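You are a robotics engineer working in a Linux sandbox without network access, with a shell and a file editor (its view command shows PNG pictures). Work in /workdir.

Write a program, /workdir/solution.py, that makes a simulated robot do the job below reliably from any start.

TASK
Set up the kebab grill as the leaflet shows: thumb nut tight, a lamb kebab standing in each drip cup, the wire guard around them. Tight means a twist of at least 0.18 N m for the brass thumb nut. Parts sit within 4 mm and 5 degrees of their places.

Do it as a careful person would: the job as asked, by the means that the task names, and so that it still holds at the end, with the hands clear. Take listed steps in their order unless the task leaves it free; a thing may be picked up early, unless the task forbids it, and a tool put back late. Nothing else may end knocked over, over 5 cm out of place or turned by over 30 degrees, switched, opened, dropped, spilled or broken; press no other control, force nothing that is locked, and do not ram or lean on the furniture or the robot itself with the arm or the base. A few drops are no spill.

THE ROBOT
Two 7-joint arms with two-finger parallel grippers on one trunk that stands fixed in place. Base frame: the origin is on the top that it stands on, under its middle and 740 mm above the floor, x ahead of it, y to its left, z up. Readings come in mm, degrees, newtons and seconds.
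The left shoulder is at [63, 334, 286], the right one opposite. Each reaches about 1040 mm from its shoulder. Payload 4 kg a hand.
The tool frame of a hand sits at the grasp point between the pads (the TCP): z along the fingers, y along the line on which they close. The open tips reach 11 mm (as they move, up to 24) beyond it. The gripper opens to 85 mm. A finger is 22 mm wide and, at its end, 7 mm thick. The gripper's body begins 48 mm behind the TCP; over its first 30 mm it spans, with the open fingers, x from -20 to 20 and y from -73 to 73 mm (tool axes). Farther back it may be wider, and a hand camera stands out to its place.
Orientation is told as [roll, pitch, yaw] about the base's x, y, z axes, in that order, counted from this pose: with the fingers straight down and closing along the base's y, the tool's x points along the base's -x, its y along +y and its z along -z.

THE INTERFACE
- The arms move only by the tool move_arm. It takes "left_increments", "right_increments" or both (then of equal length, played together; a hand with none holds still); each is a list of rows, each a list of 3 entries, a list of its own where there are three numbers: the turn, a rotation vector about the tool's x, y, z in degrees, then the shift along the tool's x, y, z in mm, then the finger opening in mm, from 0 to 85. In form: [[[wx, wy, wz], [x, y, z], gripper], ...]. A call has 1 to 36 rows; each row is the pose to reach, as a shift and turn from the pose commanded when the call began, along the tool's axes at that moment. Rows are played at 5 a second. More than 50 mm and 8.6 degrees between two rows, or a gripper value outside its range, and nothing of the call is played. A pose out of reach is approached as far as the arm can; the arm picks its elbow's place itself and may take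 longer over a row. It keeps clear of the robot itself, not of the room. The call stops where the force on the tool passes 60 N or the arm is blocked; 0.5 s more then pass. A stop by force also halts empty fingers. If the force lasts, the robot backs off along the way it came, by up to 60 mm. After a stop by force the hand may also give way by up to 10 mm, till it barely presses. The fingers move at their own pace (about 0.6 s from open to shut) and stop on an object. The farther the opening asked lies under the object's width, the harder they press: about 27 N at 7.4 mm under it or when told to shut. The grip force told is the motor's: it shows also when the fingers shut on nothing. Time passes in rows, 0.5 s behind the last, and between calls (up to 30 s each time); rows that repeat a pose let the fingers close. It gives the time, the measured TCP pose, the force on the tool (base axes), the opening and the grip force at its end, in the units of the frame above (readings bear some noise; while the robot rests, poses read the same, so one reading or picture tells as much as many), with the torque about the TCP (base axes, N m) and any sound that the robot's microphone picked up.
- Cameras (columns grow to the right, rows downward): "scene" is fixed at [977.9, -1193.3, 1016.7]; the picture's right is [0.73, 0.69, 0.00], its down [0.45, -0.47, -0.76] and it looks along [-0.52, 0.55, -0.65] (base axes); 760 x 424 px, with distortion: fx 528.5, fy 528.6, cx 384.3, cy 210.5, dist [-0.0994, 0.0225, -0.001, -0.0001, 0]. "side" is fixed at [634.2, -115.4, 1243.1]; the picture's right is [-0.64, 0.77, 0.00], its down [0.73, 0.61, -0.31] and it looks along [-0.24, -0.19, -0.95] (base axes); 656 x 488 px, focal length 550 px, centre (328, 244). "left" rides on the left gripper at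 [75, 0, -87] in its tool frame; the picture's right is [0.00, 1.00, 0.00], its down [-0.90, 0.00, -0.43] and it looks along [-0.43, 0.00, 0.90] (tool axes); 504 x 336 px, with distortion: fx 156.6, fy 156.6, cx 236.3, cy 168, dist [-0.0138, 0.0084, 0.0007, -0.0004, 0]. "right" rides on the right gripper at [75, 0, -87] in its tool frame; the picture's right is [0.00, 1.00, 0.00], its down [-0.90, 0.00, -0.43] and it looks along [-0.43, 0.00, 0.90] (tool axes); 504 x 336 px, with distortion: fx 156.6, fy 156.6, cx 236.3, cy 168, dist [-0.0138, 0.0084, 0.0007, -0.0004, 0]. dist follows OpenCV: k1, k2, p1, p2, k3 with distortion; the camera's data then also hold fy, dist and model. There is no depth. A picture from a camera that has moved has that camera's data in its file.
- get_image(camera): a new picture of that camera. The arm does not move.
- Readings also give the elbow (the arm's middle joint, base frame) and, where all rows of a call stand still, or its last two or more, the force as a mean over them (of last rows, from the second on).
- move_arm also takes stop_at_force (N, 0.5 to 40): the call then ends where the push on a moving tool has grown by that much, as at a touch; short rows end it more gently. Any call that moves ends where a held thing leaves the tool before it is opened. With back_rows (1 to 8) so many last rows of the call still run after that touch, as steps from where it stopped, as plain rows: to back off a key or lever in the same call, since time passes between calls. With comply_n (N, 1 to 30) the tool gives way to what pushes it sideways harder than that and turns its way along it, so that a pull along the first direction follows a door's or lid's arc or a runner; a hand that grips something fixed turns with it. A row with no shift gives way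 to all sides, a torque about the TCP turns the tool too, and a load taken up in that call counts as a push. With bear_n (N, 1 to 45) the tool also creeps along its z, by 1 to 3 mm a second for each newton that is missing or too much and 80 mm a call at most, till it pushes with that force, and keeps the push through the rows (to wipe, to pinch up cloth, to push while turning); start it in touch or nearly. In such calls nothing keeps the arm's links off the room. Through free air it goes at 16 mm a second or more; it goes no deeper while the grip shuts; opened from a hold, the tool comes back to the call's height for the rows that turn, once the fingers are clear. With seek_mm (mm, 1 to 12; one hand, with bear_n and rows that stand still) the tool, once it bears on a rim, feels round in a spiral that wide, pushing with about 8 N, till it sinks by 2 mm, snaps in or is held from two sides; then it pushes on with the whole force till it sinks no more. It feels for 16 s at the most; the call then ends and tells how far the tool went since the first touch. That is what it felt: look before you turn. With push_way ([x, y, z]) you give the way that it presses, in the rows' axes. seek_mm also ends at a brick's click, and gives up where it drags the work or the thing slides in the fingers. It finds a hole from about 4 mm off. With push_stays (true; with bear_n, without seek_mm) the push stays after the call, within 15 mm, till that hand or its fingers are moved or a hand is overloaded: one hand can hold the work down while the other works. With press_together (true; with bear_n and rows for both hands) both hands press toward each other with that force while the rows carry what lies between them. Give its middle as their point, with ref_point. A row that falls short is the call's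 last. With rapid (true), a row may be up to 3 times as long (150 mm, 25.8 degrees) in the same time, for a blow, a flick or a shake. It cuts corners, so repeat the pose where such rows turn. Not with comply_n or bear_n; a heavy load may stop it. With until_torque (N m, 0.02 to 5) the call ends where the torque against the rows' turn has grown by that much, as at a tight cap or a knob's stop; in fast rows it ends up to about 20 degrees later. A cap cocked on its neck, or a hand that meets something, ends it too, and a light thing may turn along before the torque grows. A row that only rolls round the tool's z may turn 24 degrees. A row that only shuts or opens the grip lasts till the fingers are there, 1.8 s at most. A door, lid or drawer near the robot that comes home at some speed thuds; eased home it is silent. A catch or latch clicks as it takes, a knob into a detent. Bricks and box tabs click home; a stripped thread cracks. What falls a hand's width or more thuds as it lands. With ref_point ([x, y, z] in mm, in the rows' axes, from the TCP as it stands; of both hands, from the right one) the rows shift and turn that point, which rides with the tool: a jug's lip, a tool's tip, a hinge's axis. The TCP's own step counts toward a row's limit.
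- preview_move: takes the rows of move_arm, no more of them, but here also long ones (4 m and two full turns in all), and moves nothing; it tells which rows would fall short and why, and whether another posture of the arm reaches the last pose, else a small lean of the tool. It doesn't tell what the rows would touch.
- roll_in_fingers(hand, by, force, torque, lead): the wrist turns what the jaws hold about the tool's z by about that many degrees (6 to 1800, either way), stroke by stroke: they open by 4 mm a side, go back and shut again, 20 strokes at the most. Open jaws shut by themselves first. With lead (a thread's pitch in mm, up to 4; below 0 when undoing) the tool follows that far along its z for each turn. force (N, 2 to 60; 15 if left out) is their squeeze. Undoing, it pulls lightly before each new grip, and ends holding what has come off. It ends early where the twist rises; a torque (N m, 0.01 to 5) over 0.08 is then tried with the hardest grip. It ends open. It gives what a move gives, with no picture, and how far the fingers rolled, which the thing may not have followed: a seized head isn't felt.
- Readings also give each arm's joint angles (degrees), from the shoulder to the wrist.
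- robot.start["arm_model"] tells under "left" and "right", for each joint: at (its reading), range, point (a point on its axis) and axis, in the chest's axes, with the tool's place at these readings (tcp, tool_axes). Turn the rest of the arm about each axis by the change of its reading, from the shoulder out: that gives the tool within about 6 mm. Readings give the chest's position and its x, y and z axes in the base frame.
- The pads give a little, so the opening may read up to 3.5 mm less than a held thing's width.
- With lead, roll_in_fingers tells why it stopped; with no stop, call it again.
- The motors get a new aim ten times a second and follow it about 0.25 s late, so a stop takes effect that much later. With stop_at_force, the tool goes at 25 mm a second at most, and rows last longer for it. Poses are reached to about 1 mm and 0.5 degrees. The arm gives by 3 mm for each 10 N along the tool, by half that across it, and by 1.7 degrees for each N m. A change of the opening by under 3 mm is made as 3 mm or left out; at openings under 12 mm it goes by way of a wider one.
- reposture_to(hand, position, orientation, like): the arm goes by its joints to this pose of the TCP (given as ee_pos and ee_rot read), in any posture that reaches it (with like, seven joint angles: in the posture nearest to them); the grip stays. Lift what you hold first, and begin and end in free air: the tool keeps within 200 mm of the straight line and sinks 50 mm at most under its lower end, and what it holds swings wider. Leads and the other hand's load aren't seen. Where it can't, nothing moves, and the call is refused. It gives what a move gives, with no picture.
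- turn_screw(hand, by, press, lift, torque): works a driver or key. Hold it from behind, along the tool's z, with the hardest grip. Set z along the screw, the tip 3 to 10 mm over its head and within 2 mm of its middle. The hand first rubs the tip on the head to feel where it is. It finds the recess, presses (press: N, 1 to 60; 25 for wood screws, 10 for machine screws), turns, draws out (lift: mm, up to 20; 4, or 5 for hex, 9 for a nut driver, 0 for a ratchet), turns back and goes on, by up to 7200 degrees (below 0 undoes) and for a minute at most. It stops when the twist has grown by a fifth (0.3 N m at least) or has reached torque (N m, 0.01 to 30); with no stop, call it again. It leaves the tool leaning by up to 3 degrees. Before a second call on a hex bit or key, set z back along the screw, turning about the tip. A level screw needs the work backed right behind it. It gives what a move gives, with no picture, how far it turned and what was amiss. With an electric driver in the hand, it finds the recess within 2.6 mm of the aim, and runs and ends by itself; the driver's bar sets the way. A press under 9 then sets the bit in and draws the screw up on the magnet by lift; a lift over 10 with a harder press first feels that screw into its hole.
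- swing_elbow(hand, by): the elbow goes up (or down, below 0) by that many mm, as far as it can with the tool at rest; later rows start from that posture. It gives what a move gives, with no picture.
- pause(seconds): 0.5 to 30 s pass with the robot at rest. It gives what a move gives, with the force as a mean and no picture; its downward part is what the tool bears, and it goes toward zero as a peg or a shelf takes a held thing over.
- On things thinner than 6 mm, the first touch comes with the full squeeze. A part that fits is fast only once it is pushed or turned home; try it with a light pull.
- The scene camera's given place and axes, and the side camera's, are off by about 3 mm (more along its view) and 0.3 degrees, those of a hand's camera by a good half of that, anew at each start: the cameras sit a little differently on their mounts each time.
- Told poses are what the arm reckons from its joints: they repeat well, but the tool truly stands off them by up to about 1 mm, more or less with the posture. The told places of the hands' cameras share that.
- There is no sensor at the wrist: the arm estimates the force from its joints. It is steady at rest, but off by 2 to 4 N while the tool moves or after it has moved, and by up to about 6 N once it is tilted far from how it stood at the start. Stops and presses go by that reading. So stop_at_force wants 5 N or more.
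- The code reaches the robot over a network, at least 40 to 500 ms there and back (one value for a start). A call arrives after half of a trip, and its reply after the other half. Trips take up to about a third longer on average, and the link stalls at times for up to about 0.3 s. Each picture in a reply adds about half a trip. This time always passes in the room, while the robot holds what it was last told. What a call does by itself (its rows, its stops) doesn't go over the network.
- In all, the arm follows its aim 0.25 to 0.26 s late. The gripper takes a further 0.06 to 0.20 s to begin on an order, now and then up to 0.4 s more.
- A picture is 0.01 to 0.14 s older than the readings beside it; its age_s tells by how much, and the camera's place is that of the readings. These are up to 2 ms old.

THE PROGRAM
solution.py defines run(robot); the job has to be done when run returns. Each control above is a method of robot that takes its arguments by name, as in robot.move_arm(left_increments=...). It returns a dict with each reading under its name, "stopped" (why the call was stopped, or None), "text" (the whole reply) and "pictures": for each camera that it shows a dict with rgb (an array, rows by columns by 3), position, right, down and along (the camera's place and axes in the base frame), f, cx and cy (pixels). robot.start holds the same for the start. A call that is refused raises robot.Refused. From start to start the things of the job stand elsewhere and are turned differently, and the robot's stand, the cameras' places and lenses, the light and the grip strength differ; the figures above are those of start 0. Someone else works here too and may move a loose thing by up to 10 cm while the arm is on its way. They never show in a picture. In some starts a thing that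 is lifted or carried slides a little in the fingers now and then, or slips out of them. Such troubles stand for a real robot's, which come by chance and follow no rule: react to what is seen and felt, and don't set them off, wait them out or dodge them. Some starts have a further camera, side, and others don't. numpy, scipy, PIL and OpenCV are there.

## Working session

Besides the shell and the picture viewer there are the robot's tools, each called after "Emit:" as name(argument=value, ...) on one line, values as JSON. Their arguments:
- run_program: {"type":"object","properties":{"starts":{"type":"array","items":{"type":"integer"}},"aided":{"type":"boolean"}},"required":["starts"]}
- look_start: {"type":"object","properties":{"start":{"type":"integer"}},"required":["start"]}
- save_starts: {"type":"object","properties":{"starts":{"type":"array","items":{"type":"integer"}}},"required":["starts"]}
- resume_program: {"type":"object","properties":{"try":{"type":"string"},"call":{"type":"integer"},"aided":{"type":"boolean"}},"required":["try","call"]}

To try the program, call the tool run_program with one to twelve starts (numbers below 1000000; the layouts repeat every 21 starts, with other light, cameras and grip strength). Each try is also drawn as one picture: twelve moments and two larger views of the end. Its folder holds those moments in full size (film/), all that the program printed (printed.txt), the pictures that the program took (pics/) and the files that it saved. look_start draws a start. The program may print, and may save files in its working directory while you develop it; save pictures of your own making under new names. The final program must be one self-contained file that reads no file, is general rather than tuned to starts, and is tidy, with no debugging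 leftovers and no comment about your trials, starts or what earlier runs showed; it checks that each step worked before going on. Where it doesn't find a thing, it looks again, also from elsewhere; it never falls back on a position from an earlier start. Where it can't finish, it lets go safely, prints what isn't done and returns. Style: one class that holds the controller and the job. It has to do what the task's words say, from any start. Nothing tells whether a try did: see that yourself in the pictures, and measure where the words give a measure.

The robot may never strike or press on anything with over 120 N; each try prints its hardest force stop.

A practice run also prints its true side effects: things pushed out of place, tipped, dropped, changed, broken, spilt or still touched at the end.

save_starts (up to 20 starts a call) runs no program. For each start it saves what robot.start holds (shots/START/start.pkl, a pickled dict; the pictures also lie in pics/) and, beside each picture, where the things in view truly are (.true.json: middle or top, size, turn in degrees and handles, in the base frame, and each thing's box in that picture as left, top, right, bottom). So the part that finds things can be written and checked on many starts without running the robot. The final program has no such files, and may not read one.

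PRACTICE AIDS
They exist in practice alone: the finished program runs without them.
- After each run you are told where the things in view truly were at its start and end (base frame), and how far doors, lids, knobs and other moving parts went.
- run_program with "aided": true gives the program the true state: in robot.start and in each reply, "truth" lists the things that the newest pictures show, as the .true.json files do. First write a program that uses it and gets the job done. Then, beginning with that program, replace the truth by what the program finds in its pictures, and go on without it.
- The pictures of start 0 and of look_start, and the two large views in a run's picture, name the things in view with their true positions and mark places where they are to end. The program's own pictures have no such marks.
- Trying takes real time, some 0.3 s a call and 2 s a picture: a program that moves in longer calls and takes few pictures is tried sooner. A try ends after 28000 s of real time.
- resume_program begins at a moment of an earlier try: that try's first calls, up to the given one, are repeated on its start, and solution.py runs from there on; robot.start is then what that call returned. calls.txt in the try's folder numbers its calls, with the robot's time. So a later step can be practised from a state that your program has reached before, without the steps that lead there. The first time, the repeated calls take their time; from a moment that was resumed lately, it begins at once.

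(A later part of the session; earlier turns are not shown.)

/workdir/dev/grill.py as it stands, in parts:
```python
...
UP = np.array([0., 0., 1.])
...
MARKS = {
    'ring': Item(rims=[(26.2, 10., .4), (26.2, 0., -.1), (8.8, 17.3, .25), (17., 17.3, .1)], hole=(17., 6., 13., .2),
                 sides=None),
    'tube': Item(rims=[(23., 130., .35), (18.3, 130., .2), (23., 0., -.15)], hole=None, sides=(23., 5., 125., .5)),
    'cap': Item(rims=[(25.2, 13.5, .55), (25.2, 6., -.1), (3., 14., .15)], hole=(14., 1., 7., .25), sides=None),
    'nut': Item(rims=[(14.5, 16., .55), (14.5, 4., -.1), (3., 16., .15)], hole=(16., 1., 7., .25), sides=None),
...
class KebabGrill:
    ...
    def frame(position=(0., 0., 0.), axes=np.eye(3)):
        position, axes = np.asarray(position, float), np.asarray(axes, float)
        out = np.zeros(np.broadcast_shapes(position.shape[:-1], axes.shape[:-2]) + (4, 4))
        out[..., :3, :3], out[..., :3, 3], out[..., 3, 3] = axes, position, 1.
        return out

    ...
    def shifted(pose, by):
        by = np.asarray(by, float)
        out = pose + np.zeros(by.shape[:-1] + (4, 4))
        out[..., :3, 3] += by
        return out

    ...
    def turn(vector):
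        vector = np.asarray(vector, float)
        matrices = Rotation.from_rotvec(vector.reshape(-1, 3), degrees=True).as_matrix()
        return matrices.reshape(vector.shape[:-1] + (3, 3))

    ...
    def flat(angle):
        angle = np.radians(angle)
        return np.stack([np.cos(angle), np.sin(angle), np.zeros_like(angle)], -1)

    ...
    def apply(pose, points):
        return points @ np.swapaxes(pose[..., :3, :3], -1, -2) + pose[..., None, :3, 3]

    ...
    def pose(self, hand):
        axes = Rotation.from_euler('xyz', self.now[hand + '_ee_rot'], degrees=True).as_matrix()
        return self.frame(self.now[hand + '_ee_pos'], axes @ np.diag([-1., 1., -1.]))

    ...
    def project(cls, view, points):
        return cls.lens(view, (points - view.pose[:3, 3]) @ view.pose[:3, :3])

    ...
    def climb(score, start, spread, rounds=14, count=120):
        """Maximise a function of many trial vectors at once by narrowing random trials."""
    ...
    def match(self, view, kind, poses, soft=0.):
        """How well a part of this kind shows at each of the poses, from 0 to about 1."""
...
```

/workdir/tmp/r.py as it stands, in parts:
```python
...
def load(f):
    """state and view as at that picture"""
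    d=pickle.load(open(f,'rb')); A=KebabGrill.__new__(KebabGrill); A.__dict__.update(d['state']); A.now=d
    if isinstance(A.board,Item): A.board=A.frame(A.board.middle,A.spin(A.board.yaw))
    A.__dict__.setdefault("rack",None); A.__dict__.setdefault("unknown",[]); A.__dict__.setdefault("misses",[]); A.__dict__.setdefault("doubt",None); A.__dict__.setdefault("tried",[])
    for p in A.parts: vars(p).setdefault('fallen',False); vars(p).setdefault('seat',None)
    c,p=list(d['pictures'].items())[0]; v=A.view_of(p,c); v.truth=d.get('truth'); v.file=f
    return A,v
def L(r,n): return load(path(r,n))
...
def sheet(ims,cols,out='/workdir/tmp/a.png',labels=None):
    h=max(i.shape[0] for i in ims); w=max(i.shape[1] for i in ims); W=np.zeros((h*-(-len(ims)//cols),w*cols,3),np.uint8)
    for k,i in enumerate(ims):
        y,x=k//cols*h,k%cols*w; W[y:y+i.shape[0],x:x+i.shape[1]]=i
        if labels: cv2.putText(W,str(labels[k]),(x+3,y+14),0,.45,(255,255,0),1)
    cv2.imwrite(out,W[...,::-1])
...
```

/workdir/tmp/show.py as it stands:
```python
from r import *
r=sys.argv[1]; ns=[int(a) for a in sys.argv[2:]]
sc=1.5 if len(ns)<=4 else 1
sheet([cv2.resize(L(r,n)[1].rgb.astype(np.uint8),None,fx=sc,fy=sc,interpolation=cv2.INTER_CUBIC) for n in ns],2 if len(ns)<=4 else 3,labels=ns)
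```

View /workdir/tmp/a.png

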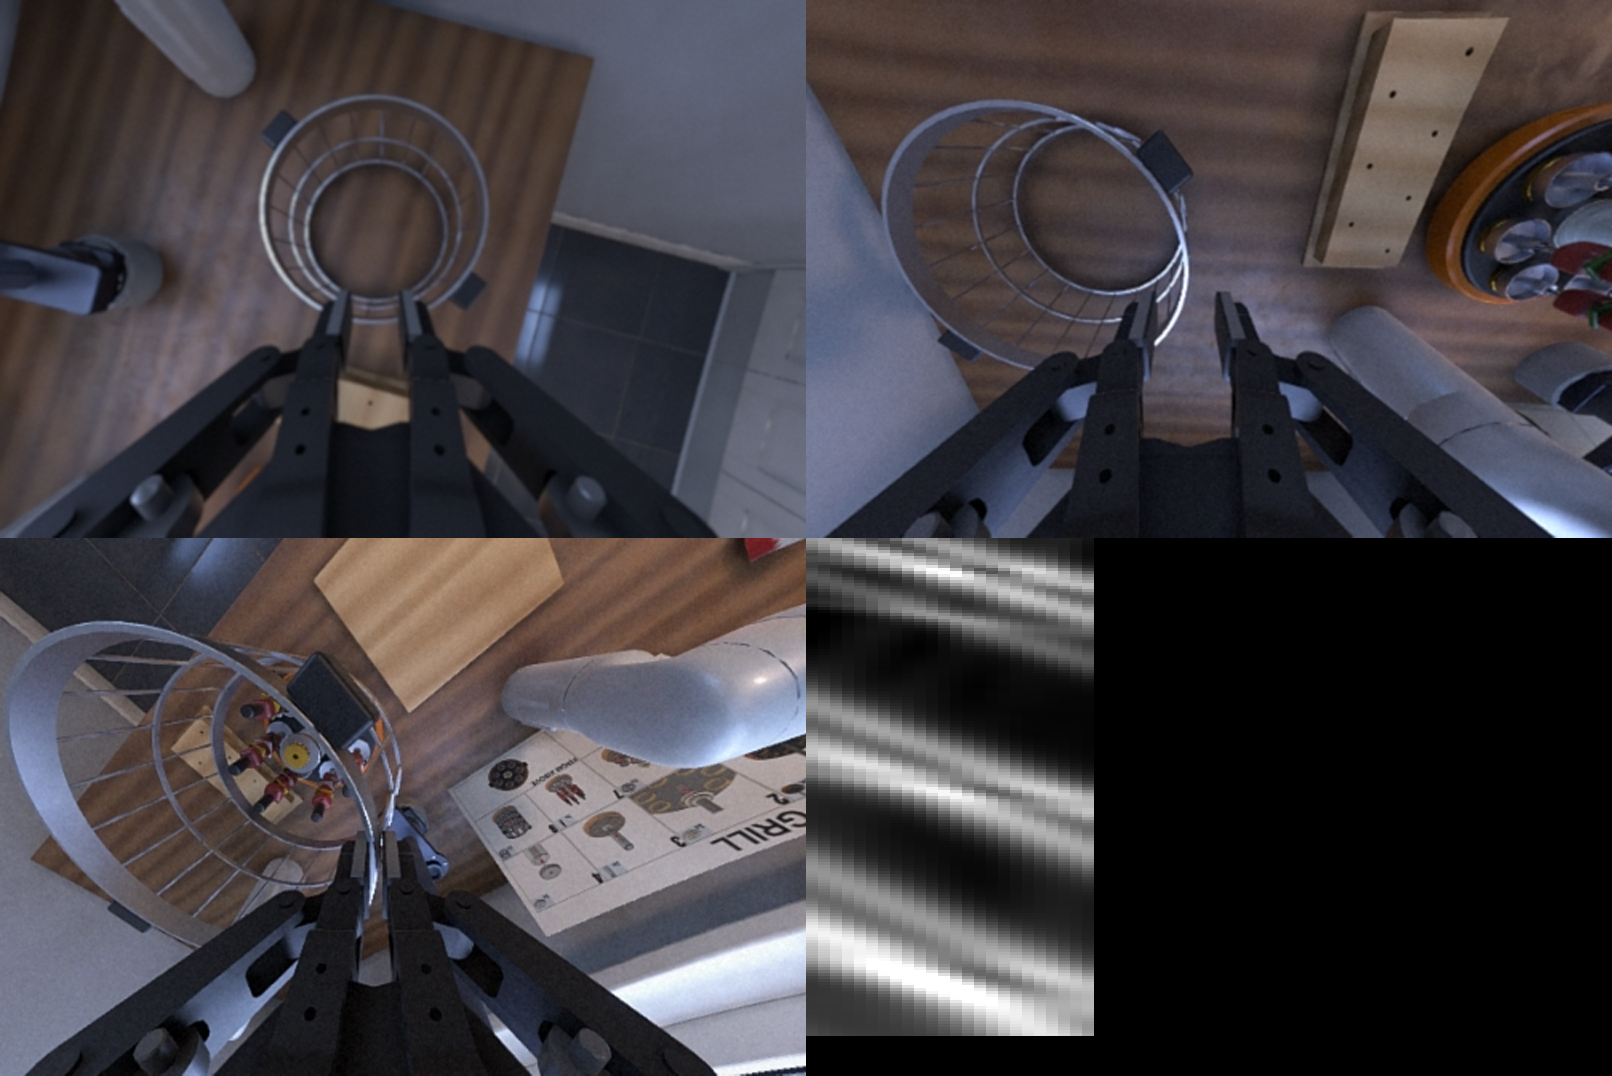

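```bash
cd /workdir/tmp && cat > n8.py <<'E'
from r import *
from grill import MARKS
held=[f for f in sorted(glob.glob('/workdir/runs/03[0-5]*/*insert*guard.pkl'))][:10]
table=[f for f in sorted(glob.glob('/workdir/runs/03[0-5]*/*take*guard.pkl'))][:10]
D=[]
def setm(p):
    ri,ro,a,b,c,d,h=p
    MARKS['guard'].rims=[(ri,h,.15),(ro,h,.2),(ri,d,.15),(ri,c,.08),(ro,c,.1),(ri,b,.08),(ri,a,.08),(ro,a,.08),(ri,0,.08)]
for f in held+table:
    A,v=load(f); g=A.load[v.camera] or [p for p in A.parts if p.kind=='guard'][0]
    D.append([A,v,g,f in held,np.zeros(6),A.frame(g.pose[:3,3]*[1,1,0])])
def poses(d,t):
    A,v,g,h,_,P=d
    return v.tool@A.frame(t[:,:3],A.turn(t[:,3:]))@g.hold if h else A.shifted(P,t[:,:3]*[1,1,0])
def fitall(first):
    for d in D:
        A,v=d[:2]; t=np.zeros(6)
        for soft,spread,count in ((2.5,[3,1,3,7,6,3],200),(1.,[2,1,2,2,2,2],100),(0.,[1,1,1,.6,.6,.6],80)):
            t,s=A.climb(lambda t:A.match(v,'guard',poses(d,t),soft)-.003*((t/[3,1.5,3,7,6,3])**2).sum(1),t,spread,8,count)
        d[4]=t
def total(p):
    setm(p); return np.mean([d[0].match(d[1],'guard',poses(d,d[4][None]),0.)[0] for d in D])
p=np.array([96,99,14,70,77,130,148.])
for it in range(4):
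    setm(p); fitall(it==0)
    for k in list(range(7))*2:
        c=np.linspace(-1,1,9)*(1 if k<2 else 5 if it<2 else 2)
        s=[total(p+x*np.eye(7)[k]) for x in c]; p[k]+=c[np.argmax(s)]
    print(p,'%.3f'%total(p),flush=True)
for d in D[:10]: print(d[1].file[14:],d[4],d[1].gap,(poses(d,d[4][None])[0]-d[1].tool@d[2].hold)[:3,3],'%.2f'%d[0].match(d[1],'guard',poses(d,d[4][None]),.7)[0])
ims=[]
for d in (D[2],D[3],D[11],D[13]):
    A,v=d[:2]; im=cv2.resize(v.rgb.astype(np.uint8),None,fx=2.4,fy=2.4,interpolation=cv2.INTER_CUBIC); P=poses(d,d[4][None])[0]
    for r,z,w in MARKS['guard'].rims:
        for q in (A.project(v,A.apply(P,r*A.flat(np.arange(0,360,9.))+z*UP))+.5)*2.4-.5: cv2.circle(im,tuple(np.round(q).astype(int).tolist()),1,(0,255,0),-1)
    ims.append(im[60:660,:800])
sheet(ims,2)
E
time python n8.py
```

```text
[ 96.   99.   12.8  75.   74.5 131.2 148. ] 0.339
[ 96.   99.   12.8  75.   74.5 131.2 148. ] 0.350
[ 96.   99.   12.2  75.   75.  131.8 148. ] 0.352
[ 96.   99.   12.2  75.   75.  132.2 148. ] 0.354
030_start4/038_insert_guard.pkl [ 0.2 -0.3 -2.9  1.   0.5  1.4] 4.7 [-2.6  1.8  1.2] 0.41
032_start11/107_insert_guard.pkl [-0.8  0.3  1.  -1.3 -0.  -0.7] 3.6 [-4.1 -1.7 -3.2] 0.32
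035_start5/175_insert_guard.pkl [-1.5 -2.  -3.2 -1.5  0.4 -0.2] 5.1 [-1.9 -1.2  0.7] 0.33
035_start5/182_insert_guard.pkl [-1.  -3.2  0.6 -9.5  1.2 -1.4] 6.1 [-14.8 -18.8 -14.5] 0.43
035_start5/183_insert_guard.pkl [-1.  -1.1 -2.4 -5.5  1.7 -0.9] 5.1 [ -7.6 -12.5  -6.5] 0.28
035_start5/184_insert_guard.pkl [ 0.8 -1.6  1.8 -1.5  0.2 -2.1] 5.1 [-2.9 -0.7 -4.1] 0.30
035_start5/191_insert_guard.pkl [-0.1 -2.  -3.1 -1.5  0.5 -1. ] 4.8 [-1.8 -1.5  0.5] 0.31
035_start5/192_insert_guard.pkl [-1.6 -1.8  1.1 -2.   1.6 -0.1] 5.6 [-0.5 -4.4 -4.3] 0.28
035_start5/193_insert_guard.pkl [ 1.3 -2.1  0.5 -4.6  3.2 -1.8] 6.7 [ -0.7 -12.6  -7.5] 0.34
035_start5/200_insert_guard.pkl [ 1.  -1.5 -3.2 -0.7  0.3 -1.6] 5.1 [-1.1  0.1  2. ] 0.32
real	0m38.153s
user	0m38.180s
sys	0m0.140s
```

View /workdir/tmp/a.png

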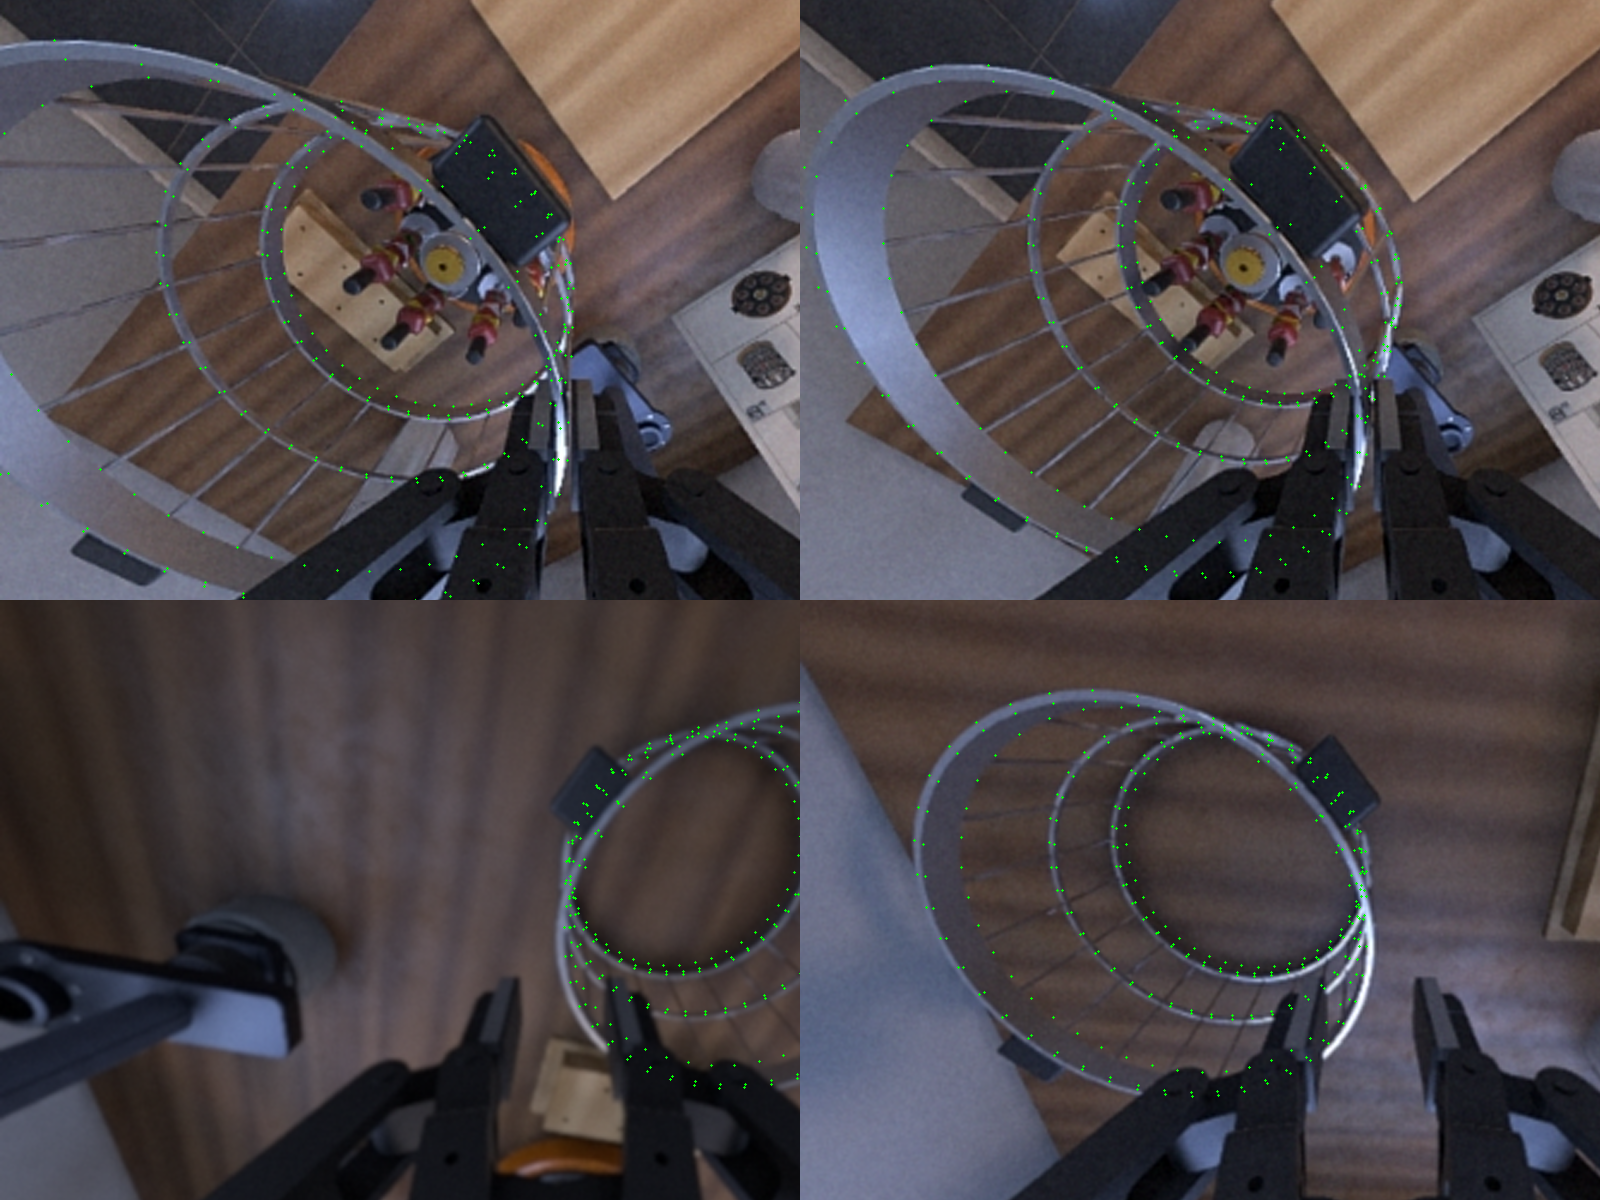

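```bash
cd /workdir/tmp && cat > n9.py <<'E'
from r import *
from grill import MARKS
held=[f for f in sorted(glob.glob('/workdir/runs/03[0-5]*/*insert*guard.pkl')) if f[-20:-17] not in ('183','184','192','193')][:7]
table=[f for f in sorted(glob.glob('/workdir/runs/03[0-5]*/*take*guard.pkl'))][:10]
D=[]
for f in held+table:
    A,v=load(f); g=A.load[v.camera] or [p for p in A.parts if p.kind=='guard'][0]
    D.append([A,v,g,f in held,np.zeros(6),A.frame(g.pose[:3,3]*[1,1,0])])
def poses(d,t):
    A,v,g,h,_,P=d
    return v.tool@A.frame(t[:,:3]*[1,1,0],A.turn(t[:,3:]))@g.hold if h else A.shifted(P,t[:,:3]*[1,1,0])
def setm(ri,ro,h,dd):
    MARKS['guard'].rims=[(ri,h,.2),(ro,h,.25),(ri,dd,.2),(96,73,.08),(99,75,.1),(96,12,.08),(99,12,.08)]
def run(p):
    setm(*p); S=[]
    for d in D:
        A,v=d[:2]; t=np.zeros(6)
        for soft,spread,count in ((2.,[2,.5,1,6,3,2],120),(.7,[1,.5,1,1.,1,1],60),(0.,[.5,.3,1,.4,.4,.4],50)) if d[3] else ((.5,[1,1,1,1,1,1],40),):
            t,s=A.climb(lambda t:A.match(v,'guard',poses(d,t),soft)-.003*((t/[3,1,3,7,6,3])**2).sum(1),t,spread,7,count)
        d[4]=t; S.append(s)
    return np.mean(S[:len(held)]),np.mean(S[len(held):])
for p in [(96,99,148,132),(96,99,150,132),(96,99,152,134),(95.5,98.5,150,134),(96,99,150,134),(96,99,150,130),(96.5,99.5,150,132),(95,98,150,132),(95,99,150,132),(96,100,150,132),(95,98,152,134),(96,99,152,132)]:
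    print(p,'%.3f %.3f'%run(p),np.array([d[4][[1,3,5]] for d in D[:4]]).ravel(),flush=True)
E
time python n9.py
```

```text
(96, 99, 148, 132) 0.250 0.512 [ 0.8  0.4 -0.6  0.1 -1.7 -1.1 -0.4 -0.4 -0.2 -1.8 -9.4 -1.9]
(96, 99, 150, 132) 0.232 0.504 [ 0.   0.3  1.7  0.7 -1.5 -0.5 -1.9 -0.7  0.  -0.9 -9.3 -1.8]
(96, 99, 152, 134) 0.226 0.539 [ -0.5   0.8   1.2   1.1  -2.1  -0.8  -1.2  -0.8  -0.9  -1.1 -10.4  -1.6]
(95.5, 98.5, 150, 134) 0.248 0.525 [ 0.2  0.8  0.3  0.9 -2.1 -0.2 -1.8 -0.9 -0.5 -1.2 -9.8 -2. ]
(96, 99, 150, 134) 0.246 0.531 [ 0.   0.9 -0.3  0.9 -2.2 -0.8 -1.9 -1.  -0.1 -1.4 -9.9 -1.8]
(96, 99, 150, 130) 0.212 0.492 [ 0.1  0.9 -0.1  1.1 -1.  -0.7 -1.7 -0.8 -0.1 -1.3 -9.9 -2. ]
(96.5, 99.5, 150, 132) 0.229 0.521 [-0.   0.4  2.   0.5 -1.6 -0.8 -1.3 -0.6 -0.2 -1.2 -9.4 -2.6]
(95, 98, 150, 132) 0.231 0.488 [-0.1  0.1  0.9  0.8 -1.4 -0.3 -1.4 -0.5 -0.5 -1.1 -9.2 -1.6]
(95, 99, 150, 132) 0.227 0.482 [ 0.2  0.1  0.7  0.5 -1.4 -0.2 -1.5 -0.5 -0.1 -1.1 -9.2 -1.8]
(96, 100, 150, 132) 0.220 0.521 [ 0.3  0.3 -0.  -0.  -1.6 -0.4 -2.  -0.7 -2.1 -0.6 -9.2 -0.8]
(95, 98, 152, 134) 0.231 0.499 [ -1.    0.6   0.7   0.2  -2.1  -0.3  -1.1  -0.7   0.3  -0.9 -10.3  -2.1]
(96, 99, 152, 132) 0.221 0.519 [ -0.6   0.2   0.1   1.4  -1.4  -0.7  -1.1  -0.5  -0.5  -0.9 -10.4  -1.6]
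real	0m14.592s
user	0m14.685s
sys	0m0.076s
```

```bash
cd /workdir/tmp && awk '/^\[(139|14|15|16)[0-9][0-9]?\|/' ../runs/035_start19/log.txt | grep -v "track" | awk -F'[[|]' '$2>1390 && $2<1660' | cut -c1-170; python show.py 035_start19 136 142 143 144 148 149 157 158 160
```

```text
[1394|147] tip 133 [-3.   4.5 25. ] foot moved [ 1.5 -0.  -0.4]
[1394|147] take ok op 12.9 F [-0.4, 0.2, -0.7] stop 
[1399|147] !! follow raised RuntimeError('the left hand was stopped on its way (let go)')
[1402|147] -- unload 133 kebab[ 202.6 -125.5   95.7]/8
[1416|149] seated 138 kebab[ 182.9 -277.4   58. ]/3 [0. 0. 0.] [22.] 
[1416|150] anyhow [134, 135, 137] kebab[ 198.4 -222.3   98.6]/86 mid [ 153.2 -299.8  105.2] 0.25
[1416|151] anyhow [136, 135, 134] kebab[ 193.3 -155.4    0.9]/48 mid [206.1 -89.8  61.3] 0.48
[1416|152] anyhow [136, 137, 135] kebab[ 193.1 -158.8    1. ]/50 mid [206.  -91.2  58.9] 0.52
[1416|152] anyhow [134, 135, 137] kebab[ 115.5 -295.3  111.6]/117 mid [  83.3 -368.6   70.4] 0.15
[1449|154] anyhow [139, 140, 141] kebab[ 192.4 -159.7    3.6]/51 mid [206.2 -91.   60.1] 0.49
[1480|157] anyhow [142, 143, 144] kebab[ 193.1 -265.    57.5]/33 mid [ 154.9 -294.8  133.4] 0.59
[1480|157] -- search [ 204.2 -113.8  184.9] 144 fallen ['kebab[ 193.1 -265.    57.5]/33'] missing []
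[1480|175] == choose kebab[236.4 -24.2  10. ]/0 seat 3 left score 15.7 lean 15>15 
[1508|176] examine [145] kebab[241.2 -23.6  10. ]/0 moved [4.9 0.6 0. ] [54.]
[1510|176] examine [145, 146] kebab[241.4 -24.3  10. ]/0 moved [ 0.1 -0.7  0. ] [50. 64.]
[1521|176] tip 147 [ -2.5 -10.5  25. ] foot moved [10. -0. -3.]
[1521|176] take ok op 12.3 F [-2.1, 0.8, -0.6] stop 
[1528|176] hold 148 foot moved [0. 0. 0.] turned [0. 0. 0.] 12
[1540|177] lower height 0.1 op 12.3 F [-1.8, -0.4, 2.0] stop stopped in row 7 (left hand 
[1545|177] seated 149 kebab[ 183.3 -218.4   58. ]/0 [0. 0. 0.] [59.] 
[1545|196] == choose kebab[320.8 -81.   10. ]/0 seat 5 left score 15.0 lean 15>15 
[1566|196] examine [150] kebab[319.5 -84.8  10. ]/0 moved [-1.3 -3.8  0. ] [58.]
[1573|196] examine [150, 151] kebab[318.9 -85.3  10. ]/0 moved [-0.6 -0.5  0. ] [57. 54.]
[1581|196] tip 152 [ 7.5  8.  25. ] foot moved [-11.   -0.    2.6]
[1581|196] take ok op 12.3 F [-0.5, -0.3, -1.4] stop 
[1581|199] !! no way left [316.4 -86.2 259. ] [ 231.4 -311.7  277.4]
[1581|199] !! bring raised RuntimeError('there is no clear way for the kebab')
[1596|199] -- set_down 152 kebab[329.3 -80.   10.3]/4
[1596|199] -- unload 152 kebab[329.3 -80.   10.3]/4
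[1615|201] seated 158 kebab[ 182.8 -218.6   58. ]/0 [ 0.  0. -0.] [-15.] !! NOT SEATED
[1615|201] -- gone kebab[ 182.8 -218.6   58. ]/0 [1. 7.]
[1619|202] seated 159 cup[ 229.  -314.4   48. ]/0 [-0.2  0.7  0. ] [93.] 
[1621|202] seated 160 kebab[ 182.5 -277.3   58. ]/3 [0. 0. 0.] [12.] 
[1621|203] anyhow [154, 153, 156] kebab[ 230.2 -115.7   12.8]/90 mid [ 319.8 -123.4   13. ] 0.57
[1621|204] anyhow [156, 153] kebab[ 198.8 -162.     0.9]/53 mid [211.6 -91.   54.9] 0.50
[1651|207] anyhow [161, 162, 163] kebab[ 230.9 -114.7   12.3]/90 mid [ 320.5 -122.9   12.4] 0.59
[1651|207] -- search [324.1 -82.6 100.1] 163 fallen ['kebab[ 193.1 -265.    57.5]/33', 'kebab[ 230.9 -114.7   12.3]/90'] missing []
[1651|221] == choose kebab[ 230.9 -114.7   12.3]/90 RELAY kebab[ 390.  -610.    23.5]/90 right score 12.1 lean 30>31 ODD w12
```

View /workdir/tmp/a.png

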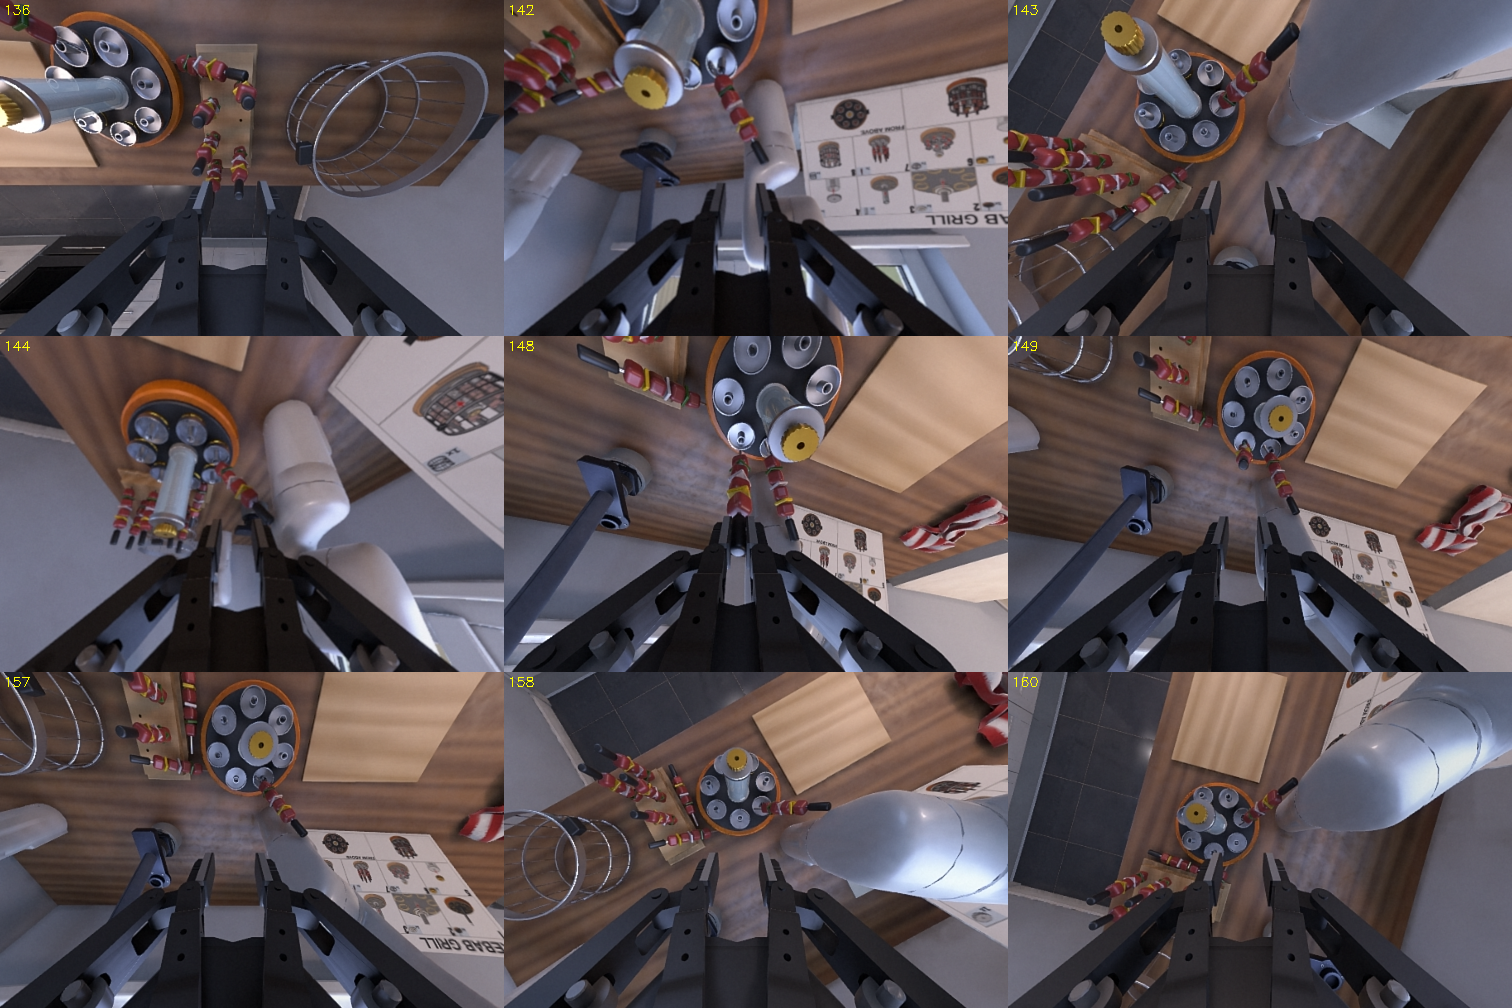

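```bash
cd /workdir/tmp && python show.py 035_start19 129 130 131 150 151 152 153 154 155; awk -F'[[|]' '$2>1282 && $2<1380' ../runs/035_start19/log.txt | cut -c1-200;  awk -F'[[|]' '$2>1526 && $2<1607' ../runs/035_start5/log.txt | cut -c1-200
```

```text
[1287|143] examine [126] kebab[289.9  13.9  12.4]/90 moved [-1.1  0.   0. ] [73.]
[1295|143] examine [126, 127] kebab[289.9  14.4  12.4]/90 moved [-0.   0.6  0. ] [73. 15.]
[1306|143] take ok op 12.9 F [-2.1, 0.0, -1.0] stop 
[1319|144] hold 128 foot moved [4.7 0.  4.9] turned [0.  2.4 0. ] 11
[1319|145] track 128 [ 244.2 -248.4    0. ] 0.0 went 0.0 
[1330|145] lower height 23.0 op 12.3 F [-2.8, -0.6, 1.6] stop stopped in row 11 (left han !! HIGH
[1348|145] seek ['the left tool went since the first touch: [0.2, 0.0, -0.4]'] op 12.3 F [-3.9, -0.7, 10.1] stop 
[1349|145] lower height 21.3 op 12.3 F [-1.6, 0.2, 0.2] stop stopped in row 6 (left hand) !! HIGH
[1351|145] hold 129 foot moved [-0.3  0.   0.3] turned [ 0. -0.  0.] 7
[1351|146] track 129 [ 244.2 -248.4    0. ] 0.0 went 0.0 
[1360|146] lower height 22.1 op 12.3 F [-2.8, -0.5, 1.8] stop stopped in row 11 (left han !! HIGH
[1371|146] seek ['the left tool went since the first touch: [2.4, 3.5, -24.4]'] op 12.3 F [-2.7, -0.3, 1.0] stop stopped in row 3 (left hand): it sank and bears again, or is held from two sides; the c
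[1373|146] lower height -2.7 op 12.3 F [-2.7, -0.5, 0.9] stop stopped in row 4 (left hand 
[1378|147] track 130 [ 245.  -248.2    0. ] -0.2 went 1.0 
[1378|147] seated 130 kebab[ 182.8 -277.1   58. ]/4 [0. 0. 0.] [12.] 
[1378|147] == choose kebab[208.3 -83.   10. ]/0 seat 3 left score 15.6 lean 15>15 
[1539|113] examine [153] kebab[ 190.2 -168.6   22.1]/91 moved [ 0.  -0.3  0. ] [79.]
[1542|113] examine [153, 154] kebab[ 190.2 -168.9   22.1]/91 moved [ 0.  -0.3  0. ] [78. 25.]
[1551|113] take ok op 12.8 F [3.5, -1.0, -1.1] stop 
[1557|114] hold 155 foot moved [-3.4  0.  -2.8] turned [-0.  -1.5 -0. ] 6
[1557|114] track 155 [243.7   1.2   0. ] -0.7 went 2.4 
[1568|114] lower height 26.5 op 12.8 F [-2.6, -1.5, -0.6] stop stopped in row 8 (right ha !! HIGH
[1585|114] seek ['the right tool went since the first touch: [-0.3, -0.2, -1.1]'] op 12.8 F [-2.6, -0.9, 5.2] stop 
[1587|114] lower height 25.3 op 12.8 F [-1.7, -1.2, -0.6] stop stopped in row 5 (right ha !! HIGH
[1588|114] hold 156 foot moved [-0.6 -0.  -0.2] turned [ 0.  -0.2  0. ] 2
[1588|114] track 156 [243.8   0.9   0. ] -0.6 went 0.4 
[1599|114] lower height 1.3 op 12.8 F [-1.7, -1.1, -2.0] stop stopped in row 5 (right ha 
[1606|115] track 157 [244.7   0.6   0. ] -0.2 went 1.3 
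[1606|115] seated 157 kebab[183.9 -29.2  58. ]/2 [0. 0. 0.] [55.] 
[1606|115] == choose kebab[380.  172.5  10. ]/0 seat 1 left score 16.1 lean 15>15 
```

View /workdir/tmp/a.png

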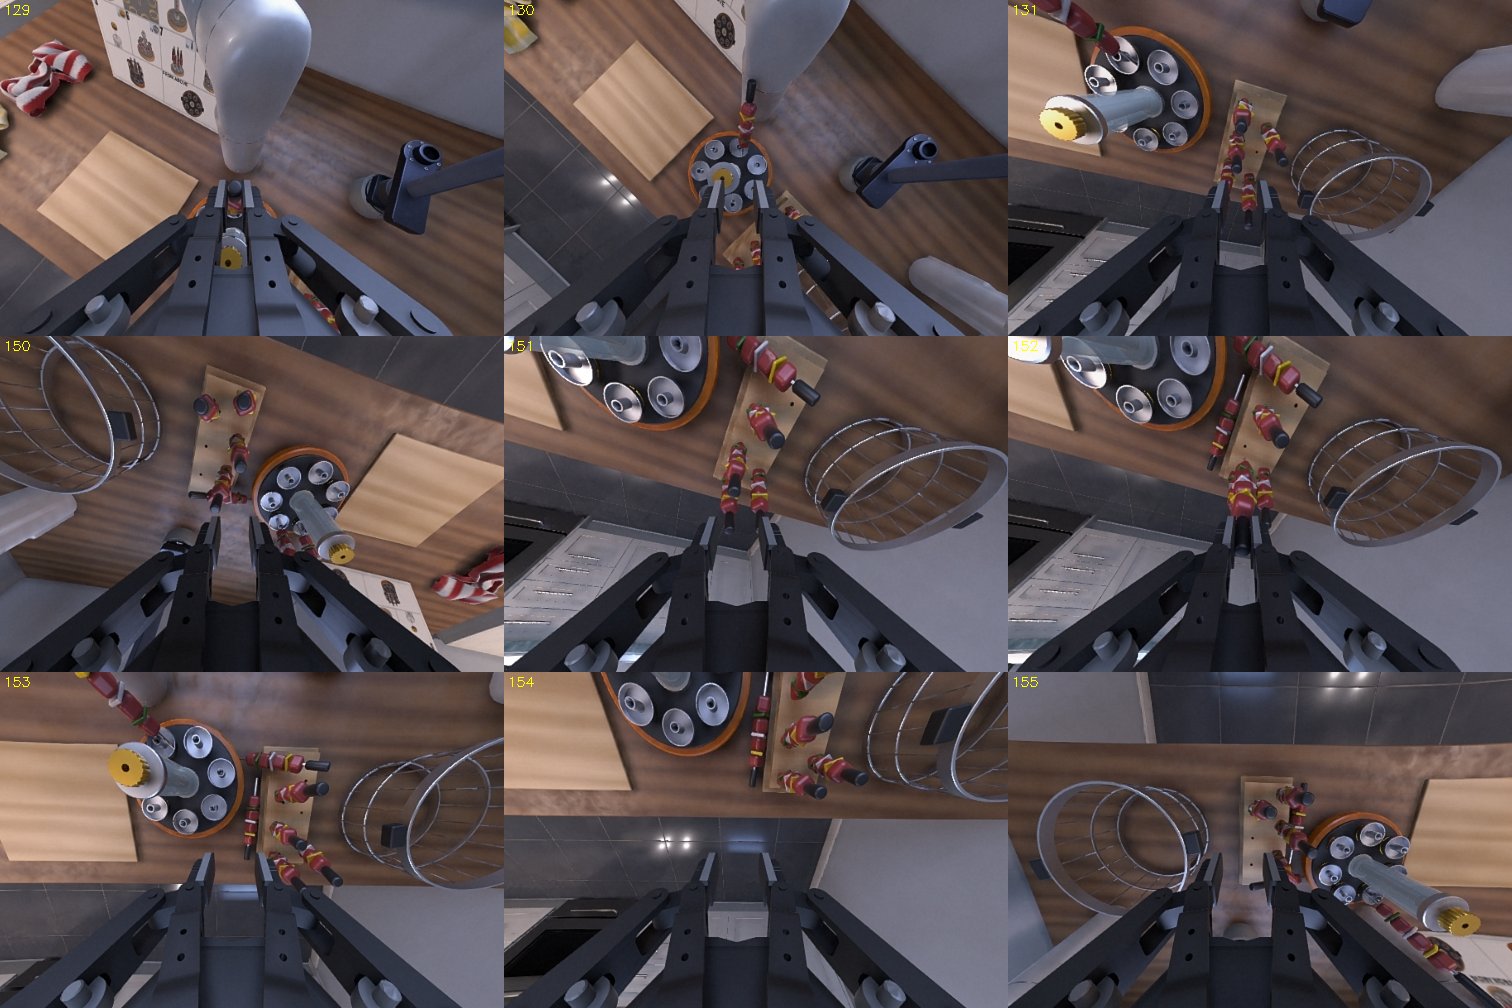

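```bash
cd /workdir/tmp && python - <<'E'
from r import *
for n in (149,150,151,152,153):
    A,v=L('035_start19',n); d=A.now
    print(n,d['time'],d['left_ee_pos'],d['left_ee_rot'],d['left_elbow'],d['right_ee_pos'],d['right_elbow'])
    print('   ',[(np.array(t['centre']).round().tolist(),t['tilt']) for t in v.truth if 'kebab' in t['name']])
E
awk '$2>1540 && $2<1585' ../runs/035_start19/calls.txt | cut -c1-120 | head -40
```

```text
149 1544.6 [160.0, -224.9, 348.8] [-0.1, -4.9, -164.8] [81.0, 75.0, 620.1] [197.2, -706.3, 409.5] [133.1, -400.0, 694.1]
    [([382.0, -77.0, 100.0], 4), ([323.0, -83.0, 100.0], 4), ([263.0, -74.0, 100.0], 4), ([207.0, -92.0, 54.0], 54), ([360.0, -31.0, 100.0], 4), ([154.0, -296.0, 134.0], 34)]
150 1565.9 [289.1, -89.6, 273.3] [-0.1, -5.0, -164.8] [117.1, 148.1, 661.1] [197.4, -706.2, 409.4] [133.1, -400.0, 694.1]
    [([382.0, -77.0, 100.0], 4), ([323.0, -82.0, 100.0], 4), ([263.0, -74.0, 100.0], 4), ([208.0, -93.0, 53.0], 55), ([361.0, -31.0, 100.0], 4), ([154.0, -296.0, 133.0], 34)]
151 1572.8 [318.3, -81.8, 249.1] [0.2, -15.1, 19.6] [150.9, 168.1, 662.8] [197.3, -706.2, 409.5] [133.1, -400.0, 694.1]
    [([382.0, -77.0, 100.0], 4), ([323.0, -82.0, 100.0], 4), ([263.0, -74.0, 100.0], 4), ([208.0, -93.0, 53.0], 55), ([361.0, -31.0, 100.0], 4), ([154.0, -296.0, 133.0], 34)]
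152 1581.2 [316.3, -86.2, 259.6] [0.2, -15.1, 19.7] [147.9, 167.2, 664.0] [197.3, -706.2, 409.5] [133.1, -400.0, 694.1]
    [([382.0, -77.0, 100.0], 4), ([323.0, -82.0, 175.0], 3), ([263.0, -74.0, 100.0], 4), ([208.0, -93.0, 53.0], 55), ([361.0, -31.0, 100.0], 4), ([154.0, -297.0, 133.0], 34)]
153 1597.9 [325.7, -157.7, 251.9] [-0.1, 9.8, 0.3] [252.1, 127.9, 601.1] [197.3, -706.3, 409.5] [133.1, -400.0, 694.1]
    [([383.0, -77.0, 100.0], 4), ([323.0, -82.0, 100.0], 3), ([263.0, -74.0, 100.0], 4), ([208.0, -93.0, 53.0], 55), ([361.0, -31.0, 100.0], 4), ([154.0, -297.0, 133.0], 34)]
683 1541.5 s move_arm
684 1543.0 s move_arm
685 1544.6 s move_arm
686 1544.8 s get_image
687 1565.9 s move_arm
688 1566.2 s get_image
689 1569.7 s move_arm
690 1572.8 s move_arm
691 1573.0 s get_image
692 1575.4 s move_arm
693 1577.6 s move_arm
694 1579.3 s move_arm
695 1581.2 s move_arm
696 1581.4 s get_image
```

```bash
cd /workdir/tmp && python - <<'E'
from r import *
ims=[]
for n in (149,150,151,152):
    A,v=L('035_start19',n); im=v.rgb.astype(np.uint8).copy()
    im=cv2.resize(im,None,fx=3,fy=3,interpolation=cv2.INTER_CUBIC)
    for q in (A.project(v,np.array([[183,-218,z] for z in range(58,240,20)],float))+.5)*3: cv2.circle(im,tuple(np.round(q).astype(int).tolist()),2,(0,255,0),-1)
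    ims.append(im[:760,380:1200])
sheet(ims,2)
E
ls ../runs/035_start19/pics | sed -n 300,312p
```

```text
144_right.png
1451_left.json
1451_left.png
1453_left.json
1453_left.png
1455_left.json
1455_left.png
1457_left.json
1457_left.png
1460_left.json
1460_left.png
1462_left.json
1462_left.png
```

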